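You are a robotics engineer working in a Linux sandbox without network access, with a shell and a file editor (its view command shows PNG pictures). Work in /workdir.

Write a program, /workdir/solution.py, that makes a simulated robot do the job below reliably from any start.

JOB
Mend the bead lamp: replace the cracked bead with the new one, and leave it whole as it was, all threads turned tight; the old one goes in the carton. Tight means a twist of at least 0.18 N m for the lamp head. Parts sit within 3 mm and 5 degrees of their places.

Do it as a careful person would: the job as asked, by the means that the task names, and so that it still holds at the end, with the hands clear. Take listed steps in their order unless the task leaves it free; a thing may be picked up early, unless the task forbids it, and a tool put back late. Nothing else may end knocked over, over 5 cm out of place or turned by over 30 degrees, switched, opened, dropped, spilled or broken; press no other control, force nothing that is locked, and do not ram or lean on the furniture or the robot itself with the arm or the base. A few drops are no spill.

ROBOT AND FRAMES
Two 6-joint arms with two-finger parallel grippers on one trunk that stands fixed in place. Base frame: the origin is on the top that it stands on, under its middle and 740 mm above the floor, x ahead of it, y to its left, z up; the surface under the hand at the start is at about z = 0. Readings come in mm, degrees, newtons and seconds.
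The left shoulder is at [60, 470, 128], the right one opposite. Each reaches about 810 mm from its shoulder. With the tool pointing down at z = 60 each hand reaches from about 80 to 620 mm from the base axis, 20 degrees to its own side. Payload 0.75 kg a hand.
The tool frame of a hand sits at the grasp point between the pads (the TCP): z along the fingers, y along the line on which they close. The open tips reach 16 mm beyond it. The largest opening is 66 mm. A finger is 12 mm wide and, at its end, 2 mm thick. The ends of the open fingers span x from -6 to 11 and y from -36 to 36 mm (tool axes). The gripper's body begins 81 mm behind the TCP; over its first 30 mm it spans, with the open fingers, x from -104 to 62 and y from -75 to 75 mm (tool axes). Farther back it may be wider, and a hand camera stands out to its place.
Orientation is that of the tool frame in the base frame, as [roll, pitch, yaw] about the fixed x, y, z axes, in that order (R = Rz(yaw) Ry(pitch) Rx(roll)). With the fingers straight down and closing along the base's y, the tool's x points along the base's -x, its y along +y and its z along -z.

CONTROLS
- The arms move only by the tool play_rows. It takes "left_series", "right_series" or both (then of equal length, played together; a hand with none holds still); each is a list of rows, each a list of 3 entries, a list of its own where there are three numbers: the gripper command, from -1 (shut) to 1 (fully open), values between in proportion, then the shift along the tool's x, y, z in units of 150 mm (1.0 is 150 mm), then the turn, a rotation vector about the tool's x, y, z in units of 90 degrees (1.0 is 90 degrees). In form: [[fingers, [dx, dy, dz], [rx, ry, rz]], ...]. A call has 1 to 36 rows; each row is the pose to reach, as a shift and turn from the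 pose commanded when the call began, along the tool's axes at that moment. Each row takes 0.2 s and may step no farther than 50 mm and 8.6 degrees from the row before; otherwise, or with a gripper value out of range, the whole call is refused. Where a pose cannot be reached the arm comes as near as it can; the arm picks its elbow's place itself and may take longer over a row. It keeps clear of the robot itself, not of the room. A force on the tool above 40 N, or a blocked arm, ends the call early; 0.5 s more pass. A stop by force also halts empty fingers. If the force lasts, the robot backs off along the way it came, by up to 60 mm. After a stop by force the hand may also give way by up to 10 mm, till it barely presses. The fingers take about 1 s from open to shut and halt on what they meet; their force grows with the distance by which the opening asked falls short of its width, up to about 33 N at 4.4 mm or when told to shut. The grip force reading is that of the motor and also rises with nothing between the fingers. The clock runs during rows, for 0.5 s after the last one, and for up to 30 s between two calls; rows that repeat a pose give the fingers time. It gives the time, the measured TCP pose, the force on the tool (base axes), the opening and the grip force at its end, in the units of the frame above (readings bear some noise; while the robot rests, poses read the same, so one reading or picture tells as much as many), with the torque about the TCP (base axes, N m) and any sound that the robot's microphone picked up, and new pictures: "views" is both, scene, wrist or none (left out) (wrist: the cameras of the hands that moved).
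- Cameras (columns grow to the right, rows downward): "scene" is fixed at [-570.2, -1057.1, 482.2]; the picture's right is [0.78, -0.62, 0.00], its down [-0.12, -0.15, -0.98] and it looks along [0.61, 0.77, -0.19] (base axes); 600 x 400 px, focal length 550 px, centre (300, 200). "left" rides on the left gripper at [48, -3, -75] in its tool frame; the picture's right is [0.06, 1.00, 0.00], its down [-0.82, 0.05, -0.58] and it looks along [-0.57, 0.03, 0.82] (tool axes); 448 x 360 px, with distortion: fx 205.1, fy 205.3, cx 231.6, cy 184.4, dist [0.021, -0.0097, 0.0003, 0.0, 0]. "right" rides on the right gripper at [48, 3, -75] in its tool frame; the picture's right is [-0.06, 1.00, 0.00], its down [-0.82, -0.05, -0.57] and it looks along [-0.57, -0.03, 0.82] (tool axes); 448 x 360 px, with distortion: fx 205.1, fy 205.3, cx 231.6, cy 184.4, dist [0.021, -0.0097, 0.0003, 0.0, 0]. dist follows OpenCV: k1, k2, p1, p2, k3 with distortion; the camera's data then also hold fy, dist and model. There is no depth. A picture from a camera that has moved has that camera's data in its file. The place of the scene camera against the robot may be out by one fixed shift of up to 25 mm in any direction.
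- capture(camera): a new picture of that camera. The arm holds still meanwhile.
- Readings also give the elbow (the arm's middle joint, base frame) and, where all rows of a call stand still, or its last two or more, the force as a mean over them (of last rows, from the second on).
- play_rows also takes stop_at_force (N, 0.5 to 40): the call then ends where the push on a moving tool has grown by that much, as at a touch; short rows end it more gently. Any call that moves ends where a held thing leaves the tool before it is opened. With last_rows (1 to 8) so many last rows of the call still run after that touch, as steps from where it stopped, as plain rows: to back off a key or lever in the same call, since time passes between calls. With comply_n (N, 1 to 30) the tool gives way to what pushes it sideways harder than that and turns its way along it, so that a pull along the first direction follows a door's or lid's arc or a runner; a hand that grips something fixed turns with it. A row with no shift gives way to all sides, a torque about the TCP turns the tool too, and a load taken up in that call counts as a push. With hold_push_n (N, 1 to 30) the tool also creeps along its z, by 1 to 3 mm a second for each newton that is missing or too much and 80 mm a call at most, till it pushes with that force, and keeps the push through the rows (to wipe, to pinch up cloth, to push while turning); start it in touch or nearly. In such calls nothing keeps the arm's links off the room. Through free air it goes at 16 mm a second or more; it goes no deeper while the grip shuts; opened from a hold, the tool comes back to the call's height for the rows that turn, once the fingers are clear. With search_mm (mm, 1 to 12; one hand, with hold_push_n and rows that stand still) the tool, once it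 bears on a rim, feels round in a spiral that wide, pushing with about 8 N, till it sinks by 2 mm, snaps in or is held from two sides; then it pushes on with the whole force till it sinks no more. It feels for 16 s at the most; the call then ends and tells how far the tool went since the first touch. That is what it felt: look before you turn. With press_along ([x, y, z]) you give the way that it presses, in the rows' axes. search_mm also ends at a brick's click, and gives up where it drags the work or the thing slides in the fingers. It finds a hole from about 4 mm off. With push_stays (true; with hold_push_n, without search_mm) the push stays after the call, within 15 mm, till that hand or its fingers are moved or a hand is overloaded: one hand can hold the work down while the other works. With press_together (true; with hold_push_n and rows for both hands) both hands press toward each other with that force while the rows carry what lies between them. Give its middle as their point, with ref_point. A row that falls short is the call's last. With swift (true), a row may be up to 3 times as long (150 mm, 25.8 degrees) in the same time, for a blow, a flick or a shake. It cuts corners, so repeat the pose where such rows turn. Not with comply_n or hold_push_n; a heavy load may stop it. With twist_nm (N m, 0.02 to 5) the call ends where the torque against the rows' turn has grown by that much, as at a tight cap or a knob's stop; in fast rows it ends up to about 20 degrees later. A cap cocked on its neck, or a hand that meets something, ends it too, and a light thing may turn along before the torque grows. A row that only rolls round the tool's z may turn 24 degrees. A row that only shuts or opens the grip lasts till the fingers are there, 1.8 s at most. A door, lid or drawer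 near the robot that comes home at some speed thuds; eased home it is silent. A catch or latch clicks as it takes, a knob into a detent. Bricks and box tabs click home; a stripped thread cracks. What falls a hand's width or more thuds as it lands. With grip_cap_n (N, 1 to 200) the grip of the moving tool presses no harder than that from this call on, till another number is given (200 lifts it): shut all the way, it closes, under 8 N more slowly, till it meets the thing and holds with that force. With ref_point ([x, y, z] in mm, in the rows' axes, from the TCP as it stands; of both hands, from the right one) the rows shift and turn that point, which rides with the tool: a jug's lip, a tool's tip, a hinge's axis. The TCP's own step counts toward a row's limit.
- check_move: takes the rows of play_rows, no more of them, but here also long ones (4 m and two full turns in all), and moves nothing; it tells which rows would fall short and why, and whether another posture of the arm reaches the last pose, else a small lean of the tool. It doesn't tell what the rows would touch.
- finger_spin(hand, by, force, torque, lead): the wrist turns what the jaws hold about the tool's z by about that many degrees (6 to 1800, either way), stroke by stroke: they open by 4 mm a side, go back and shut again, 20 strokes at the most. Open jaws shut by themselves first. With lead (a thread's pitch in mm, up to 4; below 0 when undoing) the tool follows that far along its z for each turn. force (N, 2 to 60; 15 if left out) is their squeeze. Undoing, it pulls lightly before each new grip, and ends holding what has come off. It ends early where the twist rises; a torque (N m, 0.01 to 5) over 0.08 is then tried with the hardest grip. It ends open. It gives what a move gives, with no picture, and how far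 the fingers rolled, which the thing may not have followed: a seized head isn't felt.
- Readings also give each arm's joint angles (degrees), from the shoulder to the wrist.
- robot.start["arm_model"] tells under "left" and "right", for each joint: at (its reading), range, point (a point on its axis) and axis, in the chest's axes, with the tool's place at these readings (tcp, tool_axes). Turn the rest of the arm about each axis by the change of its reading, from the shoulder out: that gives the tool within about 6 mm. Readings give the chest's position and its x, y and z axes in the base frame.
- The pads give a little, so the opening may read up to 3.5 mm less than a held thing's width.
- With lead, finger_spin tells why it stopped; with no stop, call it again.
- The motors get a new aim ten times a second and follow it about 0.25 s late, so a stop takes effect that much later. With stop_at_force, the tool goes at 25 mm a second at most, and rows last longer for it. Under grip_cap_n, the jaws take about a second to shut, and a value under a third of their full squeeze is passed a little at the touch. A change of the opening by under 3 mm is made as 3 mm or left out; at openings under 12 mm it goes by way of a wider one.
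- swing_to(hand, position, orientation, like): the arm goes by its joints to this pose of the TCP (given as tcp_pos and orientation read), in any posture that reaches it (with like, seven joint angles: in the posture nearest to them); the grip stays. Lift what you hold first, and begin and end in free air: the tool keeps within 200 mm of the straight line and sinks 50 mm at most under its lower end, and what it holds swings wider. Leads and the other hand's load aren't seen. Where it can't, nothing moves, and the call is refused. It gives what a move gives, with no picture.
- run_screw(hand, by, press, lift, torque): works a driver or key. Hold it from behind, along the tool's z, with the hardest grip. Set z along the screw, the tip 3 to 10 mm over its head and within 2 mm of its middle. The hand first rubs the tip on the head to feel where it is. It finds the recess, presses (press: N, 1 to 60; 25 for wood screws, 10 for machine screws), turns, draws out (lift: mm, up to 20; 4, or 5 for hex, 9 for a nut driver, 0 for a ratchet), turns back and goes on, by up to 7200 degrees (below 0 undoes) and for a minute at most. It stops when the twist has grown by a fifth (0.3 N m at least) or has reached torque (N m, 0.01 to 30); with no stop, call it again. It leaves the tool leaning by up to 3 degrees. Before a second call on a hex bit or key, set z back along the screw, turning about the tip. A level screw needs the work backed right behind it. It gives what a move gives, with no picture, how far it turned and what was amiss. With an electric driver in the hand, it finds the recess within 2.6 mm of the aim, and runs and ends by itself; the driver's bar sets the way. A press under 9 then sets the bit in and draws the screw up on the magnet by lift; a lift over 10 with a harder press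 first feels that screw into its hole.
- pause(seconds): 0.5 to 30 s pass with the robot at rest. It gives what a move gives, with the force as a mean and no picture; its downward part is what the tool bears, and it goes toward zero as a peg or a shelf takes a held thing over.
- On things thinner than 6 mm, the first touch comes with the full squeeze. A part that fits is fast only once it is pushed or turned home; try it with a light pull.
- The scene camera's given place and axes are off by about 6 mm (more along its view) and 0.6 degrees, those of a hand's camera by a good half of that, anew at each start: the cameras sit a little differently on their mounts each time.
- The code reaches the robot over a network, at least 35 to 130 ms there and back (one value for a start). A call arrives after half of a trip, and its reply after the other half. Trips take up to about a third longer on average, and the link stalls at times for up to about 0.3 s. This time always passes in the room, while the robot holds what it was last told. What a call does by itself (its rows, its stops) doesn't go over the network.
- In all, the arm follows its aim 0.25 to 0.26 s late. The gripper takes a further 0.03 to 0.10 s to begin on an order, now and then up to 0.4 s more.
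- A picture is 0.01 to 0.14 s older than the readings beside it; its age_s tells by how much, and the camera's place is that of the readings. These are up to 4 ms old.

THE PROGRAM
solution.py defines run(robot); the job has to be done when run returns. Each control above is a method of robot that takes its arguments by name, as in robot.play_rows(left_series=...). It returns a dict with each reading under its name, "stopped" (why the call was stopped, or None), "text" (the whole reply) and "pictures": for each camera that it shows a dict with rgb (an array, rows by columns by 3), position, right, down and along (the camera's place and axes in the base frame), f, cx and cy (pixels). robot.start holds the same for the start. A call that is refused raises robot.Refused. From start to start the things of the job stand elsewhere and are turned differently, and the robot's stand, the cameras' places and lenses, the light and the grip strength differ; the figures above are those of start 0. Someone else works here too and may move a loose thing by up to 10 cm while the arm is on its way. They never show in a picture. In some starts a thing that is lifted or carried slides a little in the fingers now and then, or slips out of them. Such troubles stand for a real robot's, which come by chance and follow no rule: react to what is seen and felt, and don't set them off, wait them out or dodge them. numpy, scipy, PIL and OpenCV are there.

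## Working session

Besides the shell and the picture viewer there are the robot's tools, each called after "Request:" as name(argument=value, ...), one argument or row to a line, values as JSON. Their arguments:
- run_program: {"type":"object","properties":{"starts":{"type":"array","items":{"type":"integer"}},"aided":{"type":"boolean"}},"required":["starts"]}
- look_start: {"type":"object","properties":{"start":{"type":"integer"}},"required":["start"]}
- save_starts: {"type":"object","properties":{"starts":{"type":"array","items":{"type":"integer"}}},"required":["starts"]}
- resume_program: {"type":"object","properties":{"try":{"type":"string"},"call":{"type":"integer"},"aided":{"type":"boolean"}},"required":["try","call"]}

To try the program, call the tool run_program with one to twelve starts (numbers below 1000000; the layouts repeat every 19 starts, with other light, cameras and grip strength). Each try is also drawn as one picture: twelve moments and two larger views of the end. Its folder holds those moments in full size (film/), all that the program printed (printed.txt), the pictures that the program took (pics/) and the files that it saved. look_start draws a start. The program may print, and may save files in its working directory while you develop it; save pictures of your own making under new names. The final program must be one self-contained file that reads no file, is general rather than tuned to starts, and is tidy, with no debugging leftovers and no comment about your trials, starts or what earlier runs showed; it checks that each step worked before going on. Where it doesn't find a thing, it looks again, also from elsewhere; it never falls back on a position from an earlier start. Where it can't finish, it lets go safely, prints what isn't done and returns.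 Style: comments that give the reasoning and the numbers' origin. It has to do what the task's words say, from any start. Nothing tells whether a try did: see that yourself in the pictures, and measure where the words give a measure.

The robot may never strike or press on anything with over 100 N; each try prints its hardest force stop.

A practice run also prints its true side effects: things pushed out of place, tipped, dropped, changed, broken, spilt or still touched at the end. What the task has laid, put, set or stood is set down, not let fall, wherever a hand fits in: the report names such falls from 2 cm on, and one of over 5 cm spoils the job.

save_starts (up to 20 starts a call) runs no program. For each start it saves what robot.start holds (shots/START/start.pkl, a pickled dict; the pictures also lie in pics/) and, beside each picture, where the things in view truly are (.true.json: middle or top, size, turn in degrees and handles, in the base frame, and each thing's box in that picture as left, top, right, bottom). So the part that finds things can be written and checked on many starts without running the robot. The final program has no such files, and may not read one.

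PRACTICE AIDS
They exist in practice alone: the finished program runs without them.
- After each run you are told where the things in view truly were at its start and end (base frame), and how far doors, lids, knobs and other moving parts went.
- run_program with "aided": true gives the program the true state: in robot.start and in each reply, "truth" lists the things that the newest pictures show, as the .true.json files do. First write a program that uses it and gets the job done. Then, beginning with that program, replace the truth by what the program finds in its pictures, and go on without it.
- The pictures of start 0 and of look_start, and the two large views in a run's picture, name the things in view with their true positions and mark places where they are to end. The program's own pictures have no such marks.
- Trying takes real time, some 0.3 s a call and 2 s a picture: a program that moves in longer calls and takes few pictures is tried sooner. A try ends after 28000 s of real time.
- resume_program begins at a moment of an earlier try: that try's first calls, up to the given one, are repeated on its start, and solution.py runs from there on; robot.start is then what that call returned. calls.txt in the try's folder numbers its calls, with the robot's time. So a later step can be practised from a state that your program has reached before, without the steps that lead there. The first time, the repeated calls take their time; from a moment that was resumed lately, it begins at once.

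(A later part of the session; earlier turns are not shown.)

```bash
cd /workdir; cat src/30_parts.py src/40_vision.py
```

```text
# ---------------------------------------------------------------------------
# The lamp's parts, as convex solids of revolution. Sizes are measured from pictures of them.
# ---------------------------------------------------------------------------

class Piece:
    """A solid of one colour, turned about z from a profile of (radius, height) corners."""

    def __init__(self, colour, profile):
        self.colour, self.profile = colour, np.array(profile, float)
        radius, height = self.profile[:, :1], self.profile[:, 1:]
        around = np.linspace(0, 2 * np.pi, 72, endpoint=False)
        self.points = np.stack([radius * np.cos(around), radius * np.sin(around), height + 0 * around],
                               -1).reshape(-1, 3)
        self.radius, self.low, self.high = radius.max(), height.min(), height.max()

    def lifted(self, height):
        return Piece(self.colour, self.profile + [0, height])


def arc(radius, height, first, last, middle=0.0):
    """Profile along an ellipse between two latitudes (degrees)."""
    return [(radius * np.cos(a), middle + height * np.sin(a)) for a in DEG * np.linspace(first, last, 13)]


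def mirrored(profile):
    return [(r, -z) for r, z in profile] + list(profile)


def bores(half, radius=6.3):
    """The two mouths of a bead's hole, just proud of its flats so that they are drawn over them."""
    return [Piece("hole", [(radius, side * (half + 0.01))]) for side in (1, -1)]


class Part:
    """A loose part. Its frame sits at mid-height, z along its hole."""

    def __init__(self, name, pieces, half, seat, grip, width):
        self.name, self.pieces = name, pieces
        self.half = half  # half its height
        self.seat = seat  # height of its middle on the lamp
        self.grip = grip  # height of the TCP above its middle
        self.width = width  # what the fingers read when they hold it
        self.body = [piece for piece in pieces if piece.colour != "hole"]
        self.reversible = len(self.body) < len(pieces)
        self.radius = max(piece.radius for piece in pieces)
        self.points = np.vstack([piece.points[::3] for piece in self.body])
        self.points[:, 2] = np.clip(self.points[:, 2], -half, half)

    def resting_height(self, rotation):
        """Height of its middle over what it rests on, when it is turned so."""
        return -np.min(self.points @ rotation[2, :3])


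ROD_TOP, ROD_RADIUS, DRUM_TOP = 170.0, 5.0, 60.0
FOOT = [Piece("stone", [(69.8, 0), (69.8, 27), (67, 30)]),
        Piece("brass", [(23.5, 30), (26.7, 33), (26.7, 57), (23.5, DRUM_TOP)])]
BEAD_PIECES = [Piece("teal", arc(26.2, 26.2, -61.4, 61.4))] + bores(23)

# The beads are gripped above their middles, so that the fingers stay clear of the part below,
# and the gripper's body (81 mm behind the TCP) clear of the rod's top.
OLD_BEAD = Part("cracked bead", BEAD_PIECES, half=23, seat=83, grip=9, width=51)
NEW_BEAD = Part("new bead", BEAD_PIECES, half=23, seat=83, grip=9, width=51)
DISC = Part("disc", [Piece("pink", mirrored([(27.8, 5.5), (24.8, 9)]))] + bores(9),
            half=9, seat=115, grip=11, width=53)
SPINDLE = Part("spindle", [Piece("blue", mirrored([(24.2, 4), (19, 11), (13, 17)]))] + bores(17),
               half=17, seat=141, grip=6, width=47)
HEAD = Part("lamp head", [Piece("white", [(20.2, -12.5), (20.2, 16.5), (18, 18.5)]),
                          Piece("brass", [(20.2, -28.5), (20.2, -12.5)]),
                          Piece("brass", [(9.7, 18.5), (9.7, 27), (8, 28.5)])],
            half=28.5, seat=186.5, grip=2, width=39)
SHADE = Part("shade", [Piece("orange", arc(83, 46.3, 0, 78, middle=-37.1)),
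                       Piece("brass", [(17, 6.8), (17, 11.7)]),
                       Piece("brass", [(10.8, 11.7), (10.8, 32.2), (8, 35.3)]),
                       Piece("cap", [(8, 35.31)])],
             half=36, seat=208, grip=27, width=21)


def lamp_pieces(stack):
    """The foot with these parts on it, in a frame on the table under the rod."""
    pieces = FOOT + [piece.lifted(part.seat) for part in stack for piece in part.body]
    top = max(piece.high for piece in pieces)
    if top < ROD_TOP:
        pieces.append(Piece("brass", [(ROD_RADIUS, top), (ROD_RADIUS, ROD_TOP)]))
    return pieces


# ---------------------------------------------------------------------------
# Seeing with the hand camera
# ---------------------------------------------------------------------------

# Hue (middle and half-width, degrees), range of saturation and range of brightness, read from
# pictures whose colour cast has been taken out.
COLOURS = {
    "table": (122, 33, 0.10, 0.32, 0.12, 2.0),
    "teal": (183, 22, 0.35, 2.0, 0.12, 2.0),
    "blue": (230, 25, 0.35, 2.0, 0.10, 2.0),
    "pink": (335, 30, 0.14, 2.0, 0.25, 2.0),
    "orange": (22, 15, 0.30, 2.0, 0.62, 2.0),
    "brass": (45, 14, 0.50, 2.0, 0.12, 2.0),
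    "cap": (45, 14, 0.50, 2.0, 0.12, 2.0),
    "card": (35, 10, 0.25, 0.72, 0.35, 2.0),
    "white": (0, 200, -1.0, 0.16, 0.45, 2.0),
    "paper": (40, 45, -1.0, 0.30, 0.35, 2.0),
    "stone": (0, 85, -1.0, 0.35, -1.0, 0.75),
    "hole": (0, 200, -1.0, 2.0, -1.0, 0.28),
    "finger": (0, 200, -1.0, 0.13, -1.0, 0.5),
}
TABLE_TINT = np.array([0.81, 1.0, 0.845], np.float32)  # the table's red, green and blue under neutral light


def soft(value, low, high, edge):
    return np.clip(0.5 + np.minimum(value - low, high - value) / edge, 0, 1)


def sample(image, pixels):
    return cv2.remap(image, pixels.astype(np.float32), None, cv2.INTER_LINEAR, borderMode=cv2.BORDER_REPLICATE)


def paint(image, polygon, value):
    cv2.fillConvexPoly(image, np.round(np.clip(polygon, -5000, 5000) * 16).astype(np.int32), value, shift=4)


class View:
    """One picture, freed of distortion and colour cast, and the arm's readings with it."""

    def __init__(self, picture, eye):
        self.eye, self.read, self.width = eye, eye.arm.read, eye.arm.width
        self.focal = np.array([picture["f"], picture["fy"]])
        self.centre = np.array([picture["cx"], picture["cy"]])
        self.shape = picture["rgb"].shape[:2]
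        lens = np.array([[picture["f"], 0, picture["cx"]], [0, picture["fy"], picture["cy"]], [0, 0, 1]])
        source = cv2.initUndistortRectifyMap(lens, np.array(picture["dist"]), None, lens, self.shape[::-1],
                                             cv2.CV_32FC2)[0]
        rgb = cv2.remap(picture["rgb"].astype(np.float32) / 255, source, None, cv2.INTER_CUBIC,
                        borderMode=cv2.BORDER_REPLICATE)
        self.rgb = cv2.GaussianBlur(np.clip(rgb, 0, 1), (0, 0), 0.6)
        self.hsv = cv2.cvtColor(self.rgb * eye.gains(self.rgb), cv2.COLOR_RGB2HSV)
        self.maps = {}
        self.place()

    def place(self):
        """Where the hand and the camera were, by the newest calibration."""
        arm = self.eye.arm
        self.tool = arm.chain(self.read + arm.offsets)[0]
        self.camera = self.tool @ self.eye.mount
        self.fingers = np.zeros(self.shape, np.uint8)
        for side in (1, -1):
            for corners in FINGER_SHADOW:
                outline = self.pixels(apply(self.tool, (corners + [0, self.width / 2, 0]) * [1, side, 1]))
                paint(self.fingers, cv2.convexHull(outline.astype(np.float32))[:, 0], 1)
        self.fingers = cv2.dilate(self.fingers, np.ones((7, 7), np.uint8))

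    def colour(self, name):
        """How well each pixel has this colour, from 0 to 1."""
        if name not in self.maps:
            middle, spread, pale, vivid, dark, bright = COLOURS[name]
            hue, saturation, value = cv2.split(self.hsv)
            self.maps[name] = (soft((hue - middle + 180) % 360 - 180, -spread, spread, 8)
                               * soft(saturation, pale, vivid, 0.06) * soft(value, dark, bright, 0.1))
        return self.maps[name]

    def pixels(self, points):
        local = apply(inverse(self.camera), points)
        return local[..., :2] / np.maximum(local[..., 2:], 8.0) * self.focal + self.centre

    def depth(self, points):
        return (points - self.camera[:3, 3]) @ self.camera[:3, 2]

    def ray(self, pixels):
        flat = (np.asarray(pixels) - self.centre) / self.focal
        return np.concatenate([flat, np.ones_like(flat[..., :1])], -1) @ self.camera[:3, :3].T

    def on_level(self, pixels, height):
        """Where the rays through these pixels meet a level plane (far away if they never do)."""
        rays, origin = self.ray(pixels), self.camera[:3, 3]
        return origin + rays * (height - origin[2]) / np.minimum(rays[..., 2:], -1e-3)

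    def shows(self, points):
        """Which points are inside the picture and not behind a finger."""
        pixels = self.pixels(points)
        inside = np.all((pixels > 5) & (pixels < np.array(self.shape[::-1]) - 6), -1) & (self.depth(points) > 15)
        between = np.abs(apply(inverse(self.tool), points)[..., 1]) < self.width / 2 + 3
        return inside & (between | (self.lookup(self.fingers, pixels) == 0))

    def silhouette(self, things):
        """Mask of what these (pieces, pose) hide, with a rim of 4 pixels."""
        mask = np.zeros(self.shape, np.uint8)
        for pieces, frame in things:
            for piece in pieces:
                if self.depth(frame[:3, 3]) > 20:
                    paint(mask, Outline(self, piece, frame).polygon, 1)
        return cv2.dilate(mask, np.ones((9, 9), np.uint8))

    def lookup(self, image, pixels):
        x, y = np.moveaxis(np.clip(np.round(pixels), 0, np.array(self.shape[::-1]) - 1).astype(int), -1, 0)
        return image[y, x]

    def across(self, image, pixels, normals, steps):
        """Values of an image along each normal, averaged over three neighbouring lines."""
        line = pixels[:, None] + steps[:, None] * normals[:, None]
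        sideways = (normals[:, ::-1] * [1, -1])[:, None]
        return sum(sample(image, line + k * sideways) for k in (-0.8, 0, 0.8)) / 3

    def edges(self, pixels, normals, inner, outer, reach):
        """How far along each normal the inner colour gives way to the outer one; nan if it doesn't."""
        steps = np.arange(-reach - 3, reach + 3.1, 0.5)
        inside = self.across(self.colour(inner) - self.colour(outer), pixels, normals, steps)
        change = (inside[:, :-12] + inside[:, 2:-10] - inside[:, 10:-2] - inside[:, 12:]) / 2
        rgb = self.across(self.rgb, pixels, normals, steps)
        slope = norm(rgb[:, 7:-5] - rgb[:, 5:-7], axis=2)
        steps = steps[6:-6]
        # The change of colour picks the edge; the steepest slope places it within the pixel.
        merit = np.clip(change + 0.15, 0, 0.8) * slope / (slope + 0.15) * np.exp(-0.4 * (steps / reach) ** 2)
        merit[:, 1:-1] *= (slope[:, 1:-1] >= slope[:, :-2]) & (slope[:, 1:-1] >= slope[:, 2:])
        best, rows = 1 + merit[:, 1:-1].argmax(1), np.arange(len(pixels))
        before, peak, after = (slope[rows, best + k] for k in (-1, 0, 1))
        offsets = steps[best] + 0.25 * (before - after) / np.minimum(before - 2 * peak + after, -1e-6)
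        return np.where((merit[rows, best] > 0.03) & (peak > 0.025), offsets, np.nan)


# Two convex lumps that cover what one finger hides (tool axes, y from its inner face).
FINGER_SHADOW = [np.array([(7.3, 0, 16.5), (7.3, 2, 16.5), (-2.5, 0, 16.5), (17, 12, -20), (-18, 0, -52), (-18, 40, -52)]),
                 np.array([(17, 12, -20), (20, 70, -22), (-18, 0, -58), (-18, 70, -58), (20, 20, -58)], float)]


class Outline:
    """The silhouette of one piece at a pose, as a polygon and as points every 3 pixels."""

    def __init__(self, view, piece, frame):
        self.piece = piece
        points = apply(frame, piece.points)
        pixels = view.pixels(points)
        hull = cv2.convexHull(pixels.astype(np.float32), returnPoints=False)[:, 0]
        self.polygon = pixels[hull]
        sides = np.roll(self.polygon, -1, 0) - self.polygon
        length = norm(sides, axis=1) + 1e-9
        total = np.r_[0, np.cumsum(length)]
        count = int(np.clip(total[-1] / 3, 16, 160))
        marks = (np.arange(count) + 0.5) * total[-1] / count
        side = np.searchsorted(total, marks) - 1
        share = ((marks - total[side]) / length[side])[:, None]
        self.points = (1 - share) * points[hull[side]] + share * points[np.roll(hull, -1)[side]]
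        self.pixels = view.pixels(self.points)
        self.normals = (sides / length[:, None])[side, ::-1] * [1, -1]
        # Of two pieces on one axis, the one nearer the camera's height hides the other.
        height = apply(inverse(frame), view.camera[:3, 3])[2]
        self.distance = max(piece.low - height, height - piece.high, 0)


class Sighting:
    """The pose of a body of revolution that best explains a picture's edges.

    guess is its pose so far, doubt how far that may be off: (sideways, along its axis, tilt).
    cover lists the (pieces, pose) of things in front of it.
    """

    def __init__(self, view, pieces, guess, doubt, cover=()):
        self.view, self.pieces, self.pose = view, pieces, guess
        self.hidden = view.silhouette(cover)
        self.information, self.match, self.count = np.zeros((5, 5)), 0.0, 0
        prior = np.diag(np.array(doubt, float)[[0, 0, 1, 2, 2]] ** -2)
        scale = view.focal[0] / max(view.depth(guess[:3, 3]), 60)
        reach = int(np.clip(2.5 * doubt[0] * scale, 4, 24))
        change = np.zeros(5)
        for reach in [r for r in (24, 18, 13, 9, 6, 4, 4) if r <= reach] + [3, 2, 2]:
            points, normals, targets, self.count = self.gather(reach)
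            if len(points) < 12:
                self.match = 0.0
                return
            for _ in range(3):
                misfit, jacobian = self.misfit(points, normals, targets)
                # Neighbouring edge points err together, so each counts as if it were 1 px off or more.
                spread = max(reach / 4, 0.5)
                weights = 1 / (1 + (misfit / spread) ** 2) ** 2 / (2 * spread) ** 2
                self.information = jacobian.T @ (jacobian * weights[:, None])
                step = -np.linalg.solve(self.information + prior, jacobian.T @ (weights * misfit) + prior @ change)
                change += step
                self.pose = self.pose @ pose(step[:3], rot([step[3], step[4], 0]))
            self.match = np.sum(np.abs(misfit) < 1) / self.count
        self.covariance = np.linalg.inv(self.information + prior)

    def gather(self, reach):
        """Edge points found near the visible outlines, and how many were looked for."""
        view = self.view
        outlines = sorted((Outline(view, piece, self.pose) for piece in self.pieces), key=lambda o: -o.distance)
        self.labels = np.zeros(view.shape, np.uint8)
        for label, outline in enumerate(outlines, 1):
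            paint(self.labels, outline.polygon, label)
        self.colours = ["table"] + [outline.piece.colour for outline in outlines]
        found, count = [np.zeros((0, 7))], 0
        for label, outline in enumerate(outlines, 1):
            pixels, normals = outline.pixels, outline.normals
            behind = view.lookup(self.labels, pixels + 2.5 * normals)
            visible = (view.shows(outline.points) & (view.lookup(self.hidden, pixels) == 0) & (behind < label)
                       & (view.lookup(self.labels, pixels - 2.5 * normals) == label))
            for other in np.unique(behind[visible]):
                if self.colours[other] != self.colours[label]:
                    chosen = visible & (behind == other)
                    offsets = view.edges(pixels[chosen], normals[chosen], self.colours[label], self.colours[other],
                                         reach)
                    found.append(np.c_[apply(inverse(self.pose), outline.points[chosen]), normals[chosen],
                                       pixels[chosen] + offsets[:, None] * normals[chosen]][~np.isnan(offsets)])
                    count += chosen.sum()
        found = np.vstack(found)
        return found[:, :3], found[:, 3:5], found[:, 5:], count

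    def misfit(self, points, normals, targets):
        """Distances (pixels) from the found edges, and how they change with the pose."""
        view = self.view
        frame = inverse(view.camera) @ self.pose
        local = apply(frame, points)
        depth = np.maximum(local[:, 2:], 8.0)
        flat, scaled = local[:, :2] / depth, normals * view.focal
        slope = (np.c_[scaled, -np.sum(scaled * flat, 1)] / depth) @ frame[:3, :3]
        return (np.sum((flat * view.focal + view.centre - targets) * normals, 1),
                np.c_[slope, np.cross(points, slope)[:, :2]])
```

```bash
cd /workdir; cat src/50_eye.py src/60_scene.py
```

```text
class Wedge:
    """The last 30 mm of one open finger as the hand camera sees it, in tool axes."""

    colour, low, high = "finger", -13.5, 16.5
    CORNERS = np.array([(7.3, 0, high), (7.3, 2, high), (-2.5, 0, high), (14.8, 9.8, low), (-9.4, 0.9, low)])

    def __init__(self, side, width):
        self.points = (self.CORNERS + [0, width / 2, 0]) * [1, side, 1]


def blob_guesses(view, main, height, axes=np.eye(3), least=0.45):
    """Poses at this height at which one piece of a body would explain a patch of its colour."""
    middle = axes @ [0, 0, (main.low + main.high) / 2]
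    mask = ((view.colour(main.colour) > 0.5) & (view.fingers == 0)).astype(np.uint8)
    _, _, boxes, centroids = cv2.connectedComponentsWithStats(cv2.morphologyEx(mask, cv2.MORPH_OPEN, np.ones((3, 3))))
    for area, centroid in sorted(zip(boxes[1:, 4], centroids[1:].tolist()), reverse=True)[:8]:
        aim = np.array(centroid)
        for _ in range(3):
            # The patch may be cut by the picture's border or a finger, so compare like with like.
            guess = pose(view.on_level(aim, height + middle[2]) - middle, axes)
            drawn = np.zeros(view.shape, np.uint8)
            paint(drawn, Outline(view, main, guess).polygon, 1)
            moments = cv2.moments(drawn * (view.fingers == 0), True)
            if moments["m00"] < 100:
                break
            aim += centroid - np.array([moments["m10"], moments["m01"]]) / moments["m00"]
        else:
            if least < area / moments["m00"] < 1.8:
                yield guess


def best_of(sightings):
    return max(sightings, key=lambda sighting: sighting.match, default=None)


class Eye:
    """The hand camera. It calibrates itself and the arm from the things it sees.

    The readings come from the motors and miss the true pose by up to 6 degrees. Constant joint
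    offsets and a shift of the camera on its mount explain that to about a millimetre. Every
    sighting of an upright thing on the table, or of the fingertips, tells about them.
    """

    # Spread of the unknowns, from the robot's data: joints, the mount's shift and its turn.
    DOUBT = np.r_[DEG * np.array([0.5, 2, 2, 3, 3, 3]), 4, 4, 10, DEG * np.array([0.4, 0.4, 0.4])]
    JOINT_SCATTER = 0.15 * DEG  # what constant offsets leave unexplained, at each joint

    def __init__(self, robot, arm):
        self.robot, self.arm = robot, arm
        picture = robot.start["pictures"][arm.side]
        axes = np.transpose([picture["right"], picture["down"], picture["along"]])
        self.stated_mount = inverse(arm.pose) @ pose(picture["position"], rot(rotvec(axes)))
        self.mount = self.stated_mount
        self.balance = None
        self.records = []  # joint readings, pose seen from the camera, its covariance, stand
        self.stands = []  # places where a thing has stood untouched through some sightings
        self.errors = np.zeros(12)

    def gains(self, rgb):
        """White balance, from the first picture that shows enough of the green table."""
        if self.balance is None:
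            hue, saturation, value = cv2.split(cv2.cvtColor(rgb, cv2.COLOR_RGB2HSV))
            table = (np.abs(hue - 130) < 50) & (saturation > 0.1) & (saturation < 0.4) & (value > 0.2) & (value < 0.95)
            if table.mean() < 0.1:
                return np.ones(3, np.float32)
            tint = np.median(rgb[table], axis=0)
            self.balance = TABLE_TINT * tint[1] / tint
        return self.balance

    def look(self):
        return View(self.robot.capture(camera=self.arm.side)["pictures"][self.arm.side], self)

    def see_fingertips(self, view):
        """Measure where the camera sits against the fingers; tells whether they were made out."""
        view.fingers[:] = 0
        sighting = Sighting(view, [Wedge(side, view.width) for side in (1, -1)], view.tool, (5, 8, 0.3 * DEG))
        found = sighting.match > 0.53  # a third of the outline is the wedge's cut, which shows no edge
        if found:
            self.learn(sighting, None)
        view.place()
        return found

    def new_stand(self, position):
        self.stands.append(np.array(position, float))
        return len(self.stands) - 1

    def learn(self, sighting, stand):
        """Add a sighting of an upright thing at a stand (None: the fingertips) and calibrate anew."""
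        loose = np.diag(np.array([100, 100, 100, 0.5, 0.5]) ** -2.0)
        floor = np.diag(np.array([0.2, 0.2, 0.4, 0.1 * DEG, 0.1 * DEG]) ** 2)  # errors of the shapes
        self.records.append((sighting.view.read, inverse(sighting.view.camera) @ sighting.pose,
                             np.linalg.inv(sighting.information + loose) + floor, stand))
        if self.calibrate()[-1] > 80 and stand is not None:  # far beyond chance: the thing was moved
            self.records[-1] = self.records[-1][:3] + (self.new_stand(sighting.pose[:3, 3] * [1, 1, 0]),)
            self.calibrate()

    def misfits(self, unknowns):
        mount = self.stated_mount @ pose(unknowns[6:9], rot(unknowns[9:12]))
        tools = self.arm.chain(np.array([record[0] for record in self.records]) + unknowns[:6])[0]
        rows = []
        for tool, (_, seen, _, stand) in zip(tools, self.records):
            body = tool if stand is None else pose([*unknowns[12 + 2 * stand:14 + 2 * stand], self.stands[stand][2]])
            error = inverse(tool @ mount @ seen) @ body
            rows.append([*error[:3, 3], -error[1, 2], error[0, 2]])
        return np.array(rows)

    def calibrate(self):
        """Least squares over all sightings; gives each one's squared misfit in units of its spread."""
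        unknowns = np.r_[self.errors, np.ravel([stand[:2] for stand in self.stands])]
        prior = np.r_[self.DOUBT ** -2, np.full(len(unknowns) - 12, 1e-6)]
        for round_ in range(5):
            misfits = self.misfits(unknowns)
            jacobians = np.stack([(self.misfits(unknowns + 1e-4 * step) - misfits) / 1e-4
                                  for step in np.eye(len(unknowns))], -1)
            normal, gradient = np.diag(prior), np.r_[prior[:12] * unknowns[:12], 0 * prior[12:]]
            surprises = []
            for misfit, jacobian, record in zip(misfits, jacobians, self.records):
                joints = jacobian[:, :6] * self.JOINT_SCATTER
                weight = np.linalg.inv(record[2] + joints @ joints.T)
                surprises.append(misfit @ weight @ misfit)
                if round_ > 1:  # a sighting that disagrees with the rest counts for less
                    weight /= 1 + surprises[-1] / 15
                normal = normal + jacobian.T @ weight @ jacobian
                gradient = gradient + jacobian.T @ weight @ misfit
            unknowns -= np.linalg.solve(normal, gradient)
        self.covariance = np.linalg.inv(normal)
        self.errors, self.arm.offsets = unknowns[:12], unknowns[:6]
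        self.mount = self.stated_mount @ pose(unknowns[6:9], rot(unknowns[9:12]))
        for stand, place in zip(self.stands, unknowns[12:].reshape(-1, 2)):
            stand[:2] = place
        return surprises


# ---------------------------------------------------------------------------
# What stands where on the table
# ---------------------------------------------------------------------------

class Scene:
    """The things on the table: where they are, what room is left, what the hand must avoid."""

    CELL = 4.0  # of the maps drawn from above
    CARTON, CARTON_RIM, CARTON_FLOOR = 65.0, 28.0, 4.0  # half its side, and two heights
    LEAFLET, LEAFLET_TOP, LEAFLET_LEAN = 210.0, 265.0, 27 * DEG  # half its width; it leans back

    def __init__(self, arm):
        self.base = arm.shoulder * [1, 1, 0]
        self.cells = np.stack(np.meshgrid(np.arange(-200, 800, self.CELL), np.arange(-500, 1200, self.CELL), [0.0],
                                          indexing="ij"), -1)[:, :, 0]
        self.bare = np.zeros(self.cells.shape[:2], np.uint8)  # where the table itself has been seen
        self.lamp = self.carton = self.leaflet = None  # poses on the table
        self.stack = [OLD_BEAD, DISC, SPINDLE, HEAD, SHADE]  # on the lamp, from the bottom up
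        self.loose = {}  # part: its pose

    def seat(self, part):
        return raised(self.lamp, part.seat)

    def things(self):
        lamp = [] if self.lamp is None else [(lamp_pieces(self.stack), self.lamp)]
        return lamp + [(part.body, frame) for part, frame in self.loose.items()]

    def evidence(self, views, colour, height, cover=()):
        """Maps from above at one height: this colour against the table's, and what was in sight."""
        total, count = np.zeros((2,) + self.bare.shape, np.float32)
        for view in views:
            points = self.cells + height * UP
            pixels = view.pixels(points)
            seen = view.shows(points) & (view.lookup(view.silhouette(self.things() + list(cover)), pixels) == 0)
            total += seen * view.lookup(view.colour(colour) - view.colour("table"), pixels)
            count += seen
        return total / np.maximum(count, 1), np.minimum(count, 1)

    def note_bare_table(self, view):
        self.bare |= view.shows(self.cells) & (view.lookup(view.colour("table"), view.pixels(self.cells)) > 0.5)

    def match(self, evidence, seen, regions, turns):
        """Best pose of a template, how well the maps agree with it, and how much of it was seen.

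        regions(x, y) gives the masks of where the colour should be and where the table should be.
        """
        steps = np.arange(-64, 65) * self.CELL
        offsets = np.stack(np.meshgrid(steps, steps, [0.0], indexing="ij"), -1)[:, :, 0]
        best = (-np.inf, None, None, None)
        for turn in turns:
            local = offsets @ rot(turn * UP)
            inside, around = regions(local[..., 0], local[..., 1])
            kernel = (inside / inside.sum() - around / around.sum()).astype(np.float32) / 2
            score = cv2.filter2D(evidence, -1, kernel, borderType=cv2.BORDER_CONSTANT)
            cell = np.unravel_index(score.argmax(), score.shape)
            if score[cell] > best[0]:
                best = (score[cell], cell, turn, kernel)
        score, cell, turn, kernel = best
        share = cv2.filter2D(seen, -1, np.abs(kernel), borderType=cv2.BORDER_CONSTANT)[cell]
        return pose(self.cells[cell], rot(turn * UP)), score / max(share, 0.01), share

    def see_leaflet(self, views):
        """The leaflet's lower edge: paper behind it, table before it and beyond both ends."""
        def regions(x, y):
            paper = (x > 0) & (x < 24) & (np.abs(y) < self.LEAFLET)
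            return paper, (x > -16) & (x < 24) & (np.abs(y) < self.LEAFLET + 40) & ~paper
        frame, agreement, share = self.match(*self.evidence(views, "paper", 0), regions, np.arange(-45, 46, 1.5) * DEG)
        if agreement > 0.5 and share > 0.6:
            self.leaflet = frame
        return self.leaflet is not None

    def see_carton(self, views, cover=()):
        """The carton: card just inside a 130 mm square and table round it. The board is 20 mm smaller."""
        def regions(x, y):
            size = np.maximum(np.abs(x), np.abs(y)) - self.CARTON
            return (size < -1) & (size > -9), (size > 8) & (size < 20)
        evidence, seen = self.evidence(views, "card", 0.8 * self.CARTON_RIM, cover)
        if self.carton is not None:  # things are moved by 100 mm at most
            near = norm(self.cells - self.carton[:3, 3], axis=-1) < 260
            evidence, seen = evidence * near, seen * near
        frame, agreement, share = self.match(evidence, seen, regions, np.arange(0, 90, 5) * DEG)
        found = agreement > 0.72 and share > (0.85 if self.carton is None else 0.55)
        if found:
            self.carton = frame
        return found

    def in_carton(self, point):
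        return np.abs(apply(inverse(self.carton), point)[:2]).max() < self.CARTON - 15

    def distance(self, points, ignore=()):
        """How far points are from everything but the table (a lower bound, negative inside)."""
        height = points[..., 2]
        # The robot's own pole and the arm's foot, then the lamp and the loose parts, as posts.
        posts = [(np.zeros(3), 45, 60), (np.zeros(3), 22, 900), (self.base, 100, 22), (self.base, 60, 170)]
        if self.lamp is not None and "lamp" not in ignore:
            posts += [(self.lamp[:3, 3], max(piece.radius, 10), piece.high) for piece in lamp_pieces(self.stack)]
        for part, frame in self.loose.items():
            for piece in part.body * (part not in ignore):
                corners = apply(frame, piece.points)
                posts.append((frame[:3, 3], norm((corners - frame[:3, 3])[:, :2], axis=1).max(), corners[:, 2].max()))
        gaps = [np.maximum(np.hypot(points[..., 0] - at[0], points[..., 1] - at[1]) - radius, height - top)
                for at, radius, top in posts]
        if self.carton is not None:
            size = np.abs(apply(inverse(self.carton), points)[..., :2]).max(-1)
            gaps.append(np.maximum(np.abs(size - self.CARTON + 1.5) - 1.5, height - self.CARTON_RIM))
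        if self.leaflet is not None:
            behind, along, _ = np.moveaxis(apply(inverse(self.leaflet), points), -1, 0)
            face = height * np.sin(self.LEAFLET_LEAN) - behind * np.cos(self.LEAFLET_LEAN)
            gaps.append(np.max([face, np.abs(along) - self.LEAFLET, height - self.LEAFLET_TOP], axis=0))
        return np.min(gaps, axis=0)

    def free_spots(self, part, near):
        """Places on bare table with room for a part and the fingers round it, the nearest first."""
        bare = cv2.morphologyEx(self.bare, cv2.MORPH_CLOSE, np.ones((3, 3)))
        room = cv2.distanceTransform(bare, cv2.DIST_L2, 5)[::5, ::5] * self.CELL
        cells = self.cells[::5, ::5]
        reach = norm(cells - self.base, axis=-1)
        # Between these distances from the shoulder the hand can both stand upright and lean.
        cells = cells[(room > part.radius + 35) & (reach > 170 + part.radius) & (reach < 430)]
        cells = cells[self.distance(cells) > part.radius + 65]
        return cells[np.argsort(norm(cells - near * [1, 1, 0], axis=1))]

    def rule_out(self, point, radius):
        self.bare[norm(self.cells - point * [1, 1, 0], axis=-1) < radius] = 0
```

```bash
cd /workdir; cat src/70_hand.py src/80_finder.py
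```

```text
# ---------------------------------------------------------------------------
# Moving the hand among the things
# ---------------------------------------------------------------------------

def lattice(x, y, z):
    """Points over the faces of a box, 25 mm apart at most."""
    axes = [np.linspace(low, high, 2 + int((high - low) // 25)) for low, high in (x, y, z)]
    points = np.stack(np.meshgrid(*axes), -1).reshape(-1, 3)
    return points[np.any((points == points.min(0)) | (points == points.max(0)), axis=1)]


class Hand:
    """The left hand, what it holds, and its ways round the things in the scene."""

    PAD = 2.0  # the pads' middle lies this far along the tool's x
    # Body, camera, motor housing and wrist, in tool axes, from the robot's data.
    BODY = np.vstack([lattice((-30, 30), (-75, 75), (-115, -81)), lattice((30, 62), (-22, 22), (-100, -68)),
                      lattice((-104, -30), (-38, 38), (-135, -88)), lattice((-40, 40), (-40, 40), (-230, -135))])

    def __init__(self, arm, eye, scene):
        self.arm, self.eye, self.scene = arm, eye, scene
        self.held = None
        self.hold = np.eye(4)  # pose of the held part in the tool's frame
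        self.lost = None  # a part that slipped out, and its pose just then

    # ----- keeping clear -----

    def finger_points(self, width):
        """Corners of the tapering fingers, every 12 mm from their tips."""
        z = np.arange(16.5, -70, -12)
        broad, thick = np.interp(-z, [-16.5, 20, 55], [5, 15, 27]), np.interp(-z, [-16.5, 20, 55], [2, 12, 24])
        return np.vstack([np.c_[self.PAD + x * broad, side * (width / 2 + y * thick), z]
                          for x in (-1, 1) for y in (0, 1) for side in (-1, 1)])

    def clearance(self, q, ignore=(), table=0.0, load=True):
        """Least gap between the scene and the hand, its load and the forearm, for each posture.

        The gap to the table counts as if it were wider by `table`.
        """
        tools, _, pivots = self.arm.chain(q)
        points = [self.BODY, self.finger_points(self.arm.OPENING)]
        if self.held and load:
            points.append(apply(self.hold, self.held.points[::5]))
        points = np.vstack(points) @ np.swapaxes(tools[:, :3, :3], 1, 2) + tools[:, None, :3, 3]
        forearm = pivots[:, 4, None] + np.linspace(0, 0.6, 5)[:, None] * (pivots[:, 2] - pivots[:, 4])[:, None]
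        return np.min([self.scene.distance(points, ignore).min(1), points[..., 2].min(1) + table,
                       self.scene.distance(forearm, ignore).min(1) - 45], axis=0)

    def feasible(self, goals, margin, **options):
        """Which tool poses are within reach and this far clear, and how awkward each posture is."""
        q, usable = self.arm.solve(goals)
        if usable.any():
            usable[usable] = self.clearance(q[usable], **options) > margin
        # A turned forearm and a nearly straight wrist both make the hand less exact.
        awkward = np.abs(q[:, 3]) + 2 * np.maximum(0, 45 * DEG - q[:, 4]) + 0.1 * np.abs(q[:, 5])
        return usable, awkward

    def detour(self, frame, height, reach):
        """A tool pose lifted to at least this height and drawn in to at most this reach."""
        out = (frame[:3, 3] - self.scene.base) * [1, 1, 0]
        return pose(max(0, height - frame[2, 3]) * UP - max(0, norm(out) - reach) * unit(out)) @ frame

    def route(self, goal):
        """The shortest of some joint-space ways to a tool pose that keeps clear; None if none does."""
        arm = self.arm
        end, reached = arm.solve([goal])
        if not reached[0]:
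            return None
        ways = []
        for height in (0, 130, 200, 260, 300, 350):
            for reach in (1000, 230):
                # Up from the start, across (drawn in, if need be), and down to the goal.
                first, ok = arm.solve([self.detour(arm.pose, height, r) for r in (1000, reach)], arm.q)
                last, fine = arm.solve([self.detour(goal, height, r) for r in (reach, 1000)], end[0])
                corners = [arm.q, *first[ok], *last[fine], end[0]]
                legs = [np.linspace(a, b, 3 + int(np.abs(b - a).max() / (3 * DEG)))
                        for a, b in zip(corners, corners[1:]) if np.abs(b - a).max() > 0.2 * DEG]
                if not legs:
                    return []
                places = arm.chain(np.vstack(legs))[0][:, :3, 3]
                run = np.r_[0, np.cumsum(norm(np.diff(places, axis=0), axis=1))]
                ways.append((run[-1] + 40 * len(legs), legs, run))
        ends = np.minimum(self.clearance(np.array([arm.q, end[0]])), 8) - 3
        for _, legs, run in sorted(ways, key=lambda way: way[0]):
            # 25 mm to spare on the way, tapering to what there is at its ends.
            needed = np.minimum(25, np.minimum(ends[0] + 0.25 * run, ends[1] + 0.25 * (run[-1] - run)))
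            if np.all(self.clearance(np.vstack(legs)) > needed):
                return legs
        return None

    def travel(self, *goals):
        """Go to the first of these tool poses to which there is a clear way."""
        for goal in goals:
            legs = self.route(goal)
            if legs is not None:
                for leg in legs:
                    if not self.arm.follow(self.arm.paced(leg)):
                        self.arm.still(3)
                        self.check_hold()
                        raise Trouble("the arm was stopped on its way")
                self.check_hold()
                return goal
        raise Trouble("the hand has no clear way to where it has to go")

    def slide(self, goal, guard=None):
        """Straight to a tool pose, slowly and ready to stop if a guard force is given."""
        finished = self.arm.straight(goal, **({} if guard is None else {"stop_at_force": guard}))
        if not finished:
            self.arm.still(2)
        self.check_hold()
        return finished

    def press(self, lowest, force=3.0, **options):
        """Creep down till something bears the hand, or it is below this height; tells which."""
        for _ in range(5):
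            before = self.arm.pose
            self.arm.still(5, hold_push_n=force, press_along=(-before[2, :3]).tolist(), **options)
            self.check_hold()
            if self.arm.pose[2, 3] < lowest:
                return False
            if before[2, 3] - self.arm.pose[2, 3] < 0.7:
                break
        return True

    # ----- looking -----

    def vantages(self, point, distance, aims=None, rolls=(0, 30, -30, 60, -60, 90, -90), leans=(0, 15, -15, 30, 45)):
        """Tool poses from which a point shows at this distance, clear of the fingers and their load.

        An aim is the point's place in the picture, in focal lengths from its centre.
        """
        if aims is None:
            across = {None: 0.0, SHADE: 0.85}.get(self.held, 0.58)
            aims = [(across, -0.4), (-across, -0.4)] if across else [(0, -0.35)]
        outward = bearing(point - self.scene.base)
        goals, costs = [], []
        for aim in aims:
            seen = apply(self.eye.mount, distance * unit(np.r_[aim, 1]))
            for roll in rolls:
                for lean in leans:
                    axes = hand_axes(outward + roll * DEG, lean * DEG)
                    goals.append(pose(point - axes @ seen, axes))
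                    costs.append(abs(lean) * 2 * DEG + norm(goals[-1][:3, 3] - self.arm.pose[:3, 3]) / 1000)
        usable, awkward = self.feasible(goals, 25)
        return [goals[k] for k in np.argsort(awkward + costs) if usable[k]]

    def look_at(self, point, distance, **options):
        for factor in (1, 1.3, 1.7):
            goals = self.vantages(point, factor * distance, **options)
            if goals:
                self.travel(*goals[:4])
                return self.eye.look()
        raise Trouble("there is nowhere to look from")

    # ----- holding -----

    @property
    def load_pose(self):
        return self.arm.pose @ self.hold

    def cover(self, view):
        return [(self.held.body, view.tool @ self.hold)] if self.held else []

    def check_hold(self):
        if self.held and self.arm.width < self.held.width - 12:
            self.lost, self.held = (self.held, self.load_pose), None
            raise Trouble("the %s slipped out of the fingers" % self.lost[0].name)

    def measure_hold(self, view=None, threaded=False):
        """See how the part sits in the fingers now; it may have slid."""
        view = view or self.eye.look()
        pieces = self.held.body if threaded else self.held.pieces
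        best = Sighting(view, pieces, view.tool @ self.hold, (3, 3, 4 * DEG))
        for tilt in (0, 20, -20, 45, -45) if best.match < 0.8 else ():
            guess = view.tool @ pose(self.hold[:3, 3], rot([0, tilt * DEG, 0]) @ self.hold[:3, :3])
            best = best_of([best, Sighting(view, pieces, guess, (8, 8, 12 * DEG))])
        if best.match < 0.45:
            self.arm.still(3)
            self.check_hold()
            raise Trouble("the %s cannot be made out in the fingers" % self.held.name)
        self.hold = inverse(view.tool) @ best.pose
        if self.held.reversible and self.hold[2, 2] > 0:
            self.hold = self.hold @ pose(rotation=rot([np.pi, 0, 0]))
        return view

    @property
    def hold_tilt(self):
        return angle_between(-self.hold[:3, 2], UP)

    def grip_pose(self, part, frame, axes):
        """The tool pose with these axes that has a part between the pads."""
        offset = np.array([self.PAD * (part is not HEAD), 0, part.grip])  # the head is turned about the tool's z
        return pose(frame[:3, 3] - axes @ offset, axes)

    def carrying(self, position, axes=None):
        """The tool pose that puts the held part upright at a position, by the least turn from these axes."""
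        axes = self.arm.pose[:3, :3] if axes is None else axes
        axes = swing(axes @ self.hold[:3, 2], UP) @ axes
        return pose(position - axes @ self.hold[:3, 3], axes)

    def shut_on(self, part, frame):
        """Close the fingers on a part at this pose; tells whether they have it."""
        self.arm.set_opening(0)
        self.arm.still(2)
        if abs(self.arm.width - part.width) > 8:
            self.let_go()
            return False
        self.held, self.hold = part, inverse(self.arm.pose) @ frame
        return True

    def let_go(self):
        self.held = None
        self.arm.set_opening(self.arm.OPENING)


# ---------------------------------------------------------------------------
# Finding things
# ---------------------------------------------------------------------------

class Finder:
    """Looks for the lamp, the parts and the carton, and keeps the scene up to date."""

    def __init__(self, hand):
        self.hand, self.arm, self.eye, self.scene = hand, hand.arm, hand.eye, hand.scene

    def stations(self, wide=False):
        """Tool poses over everything on the table; the wide ring shows its far parts too."""
        rings = [(190, 350, 0, (75, 25, -25, -75)), (330, 330, 15, (-100, -70, -40, -5, 30, 65, 100))]
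        return [pose(self.scene.base + reach * towards(angle * DEG) + height * UP, hand_axes(angle * DEG, lean * DEG))
                for reach, height, lean, angles in rings[:1 + wide] for angle in angles]

    def search(self, near, distances):
        """Views of where a thing was last, and then of the whole table, the nearest parts first."""
        stations = self.stations(wide=True)
        if near is not None:
            for distance in distances:
                yield self.hand.look_at(near, distance)
            stations.sort(key=lambda station: norm(apply(station, np.array([-60, 0, 340])) - near))
        for station in stations:
            if self.hand.route(station) is not None:
                self.hand.travel(station)
                yield self.eye.look()

    def survey(self):
        """Look round, calibrate on the lamp, and find the leaflet, the new bead and the carton."""
        views = []
        for station in self.stations():
            self.hand.travel(station)
            views.append(self.eye.look())
        tips_seen = any(self.eye.see_fingertips(view) for view in views[::-1])
        for view in views:
            view.place()
        sighting = best_of(filter(None, (self.spot_lamp(view) for view in views)))
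        if sighting is None:
            self.find_lamp()
        else:
            self.scene.lamp = pose(sighting.pose[:3, 3] * [1, 1, 0])
        views += self.calibrate()
        if not tips_seen:
            any(self.eye.see_fingertips(view) for view in views[::-1])
        more = self.search(None, ())
        while True:
            for view in views:
                view.place()
                self.scene.note_bare_table(view)
            self.scene.see_leaflet(views)
            self.scene.see_carton(views)
            if NEW_BEAD not in self.scene.loose:
                sighting = best_of(filter(None, (self.spot(view, NEW_BEAD) for view in views)))
                if sighting:
                    self.scene.loose[NEW_BEAD] = sighting.pose
            missing = [name for name, thing in (("new bead", self.scene.loose.get(NEW_BEAD)),
                                                ("carton", self.scene.carton)) if thing is None]
            view = next(more, None) if missing or self.scene.leaflet is None else None
            if view is None:
                break
            views.append(view)
        if missing:
            raise Trouble("the %s was not found" % " or the ".join(missing))

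    def calibrate(self):
        """Look at the lamp with the hand rolled, leaned and off to the side; gives the views.

        Rolling tells the wrist's errors from the camera's, leaning gives the hand's length, and
        the views from the side give its roll.
        """
        top = max(piece.high for piece in lamp_pieces(self.scene.stack))
        self.eye.new_stand(self.scene.lamp[:3, 3] * [1, 1, 0])
        views = []

        def learn(view):
            view.place()
            sighting = self.spot_lamp(view)
            if sighting and sighting.match > 0.72:
                self.eye.learn(sighting, len(self.eye.stands) - 1)
                self.scene.lamp = pose(self.eye.stands[-1])
                views.append(view)

        for aim, roll, lean in (((0, -0.2), 0, 0), ((0, -0.2), 120, 0), ((0.55, -0.25), 0, 0), ((0, -0.2), 0, 25),
                                ((-0.55, -0.25), 0, 0), ((0, -0.2), -120, 0)):
            point = raised(self.scene.lamp, top - 50)[:3, 3]
            goals = [goal for distance in (190, 220, 170) for goal in self.hand.vantages(
                point, distance, aims=[aim], rolls=[roll], leans=[lean, lean + 12])]
            if goals and self.hand.route(goals[0]) is not None:
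                self.hand.travel(goals[0])
                learn(self.eye.look())
        if len(views) < 3:
            raise Trouble("the lamp could not be seen well enough to calibrate on")
        return views

    # ----- the lamp -----

    def spot_lamp(self, view):
        """The lamp in one view: where it was last, or else anywhere. None if it isn't seen."""
        pieces, cover = lamp_pieces(self.scene.stack), self.hand.cover(view)
        sightings = []
        if self.scene.lamp is not None:
            tilt = (1 if len(self.eye.records) > 4 else 4) * DEG  # before calibration, as the readings' error
            sightings.append(Sighting(view, pieces, pose(self.scene.lamp[:3, 3] * [1, 1, 0]), (5, 3, tilt), cover))
        if not sightings or sightings[0].match < 0.72:
            # The shade hides all that is under it; without it any wide piece may be the one in sight.
            for piece in [piece for piece in pieces if piece.radius > (80 if SHADE in self.scene.stack else 22)]:
                sightings += [Sighting(view, pieces, guess, (15, 15, 4 * DEG), cover)
                              for guess in blob_guesses(view, piece, 0, least=0.3)]
        return best_of(sighting for sighting in sightings if sighting.match > 0.6 and sighting.count > 50)

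    def track_lamp(self, view):
        """Update the lamp's place from one view; gives how far off it was, or infinity if unseen."""
        sighting = self.spot_lamp(view)
        if sighting is None:
            return np.inf
        # The rod's top is what has to be met, so the lamp is placed by that.
        before, self.scene.lamp = self.scene.lamp, pose(apply(sighting.pose, ROD_TOP * UP) - ROD_TOP * UP)
        return 0.0 if before is None else norm((self.scene.lamp - before)[:2, 3])

    def find_lamp(self):
        near = None if self.scene.lamp is None else raised(self.scene.lamp, 100)[:3, 3]
        for view in self.search(near, (380,)):
            if self.track_lamp(view) < np.inf:
                return
        raise Trouble("the lamp was not found")

    def seated(self, view, part, lift=0.0):
        """The sighting of a part on its own near its seat on the lamp; None if it isn't there."""
        sighting = Sighting(view, part.body, raised(self.scene.seat(part), lift), (3, 4, 2 * DEG))
        return sighting if sighting.match > 0.5 and sighting.count > 40 else None

    # ----- loose parts -----

    def plausible(self, sighting, part):
        """Whether a sighting is of this part lying about, and not of a drawing or of its twin."""
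        place, view = sighting.pose[:3, 3], sighting.view
        bottom = place[2] - part.resting_height(sighting.pose)
        around = view.pixels(place * [1, 1, 0] + [105 * towards(angle) for angle in np.arange(0, 2 * np.pi, 0.2)])
        return (sighting.match > 0.6 and sighting.count > 15 and -15 < bottom < 45  # the lamp's foot is 30 high
                and view.lookup(view.colour("table"), around).mean() > 0.15
                and self.scene.distance(place, ignore=[part]) > 5 and norm(place - self.scene.base) < 850)

    def spot(self, view, part):
        """A loose part anywhere in one view, whichever way up; None if it isn't seen."""
        turns = np.arange(0, 180 if part.reversible else 360, 22.5) * DEG
        tilts = (90, 50) if part is SPINDLE else (90,)  # the spindle also rests on its cones
        axes = [UP, -UP][:2 - part.reversible] + [rot(tilt * DEG * towards(turn * 90 / tilt)) @ UP
                                                  for tilt in tilts for turn in turns]
        sightings = []
        for guess in blob_guesses(view, part.body[0], part.half + 4, least=0.3):
            if self.scene.distance(guess[:3, 3], ignore=[part]) < -25:
                continue
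            for axis in axes:
                frame = pose(guess[:3, 3], swing(UP, axis))
                rough = Sighting(view, part.body, frame, (10, 10, 8 * DEG))
                if rough.match > 0.3:
                    sightings.append(Sighting(view, part.pieces, rough.pose, (4, 4, 10 * DEG)))
                    if axis is axes[0] and sightings[-1].match > 0.93:
                        break
        return best_of(sighting for sighting in sightings if self.plausible(sighting, part))

    def track(self, view, part):
        """Update a loose part's pose from one view; tells whether it is still about where it was."""
        before = self.scene.loose[part]
        sighting = Sighting(view, part.pieces, before, (4, 4, 6 * DEG))
        there = sighting.match > 0.55 and sighting.count > 30 and norm((sighting.pose - before)[:3, 3]) < 14
        if there:
            self.scene.loose[part] = sighting.pose
        return there

    def find(self, part):
        """Find a loose part, and take its pose from close by."""
        close = 130 + 1.3 * part.radius
        known = self.scene.loose.pop(part, None)
        for view in self.search(None if known is None else known[:3, 3], (close, 340)):
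            sighting = self.spot(view, part)
            if sighting and not (view.depth(sighting.pose[:3, 3]) < 1.35 * close and sighting.match > 0.75):
                sighting = self.spot(self.hand.look_at(sighting.pose[:3, 3], close), part)
            if sighting:
                self.scene.loose[part] = sighting.pose
                return
        raise Trouble("the %s was not found" % part.name)

    def find_carton(self):
        for view in self.search(raised(self.scene.carton, 14)[:3, 3], (330, 450)):
            if self.scene.see_carton([view], self.hand.cover(view)):
                return
        raise Trouble("the carton was not found")
```

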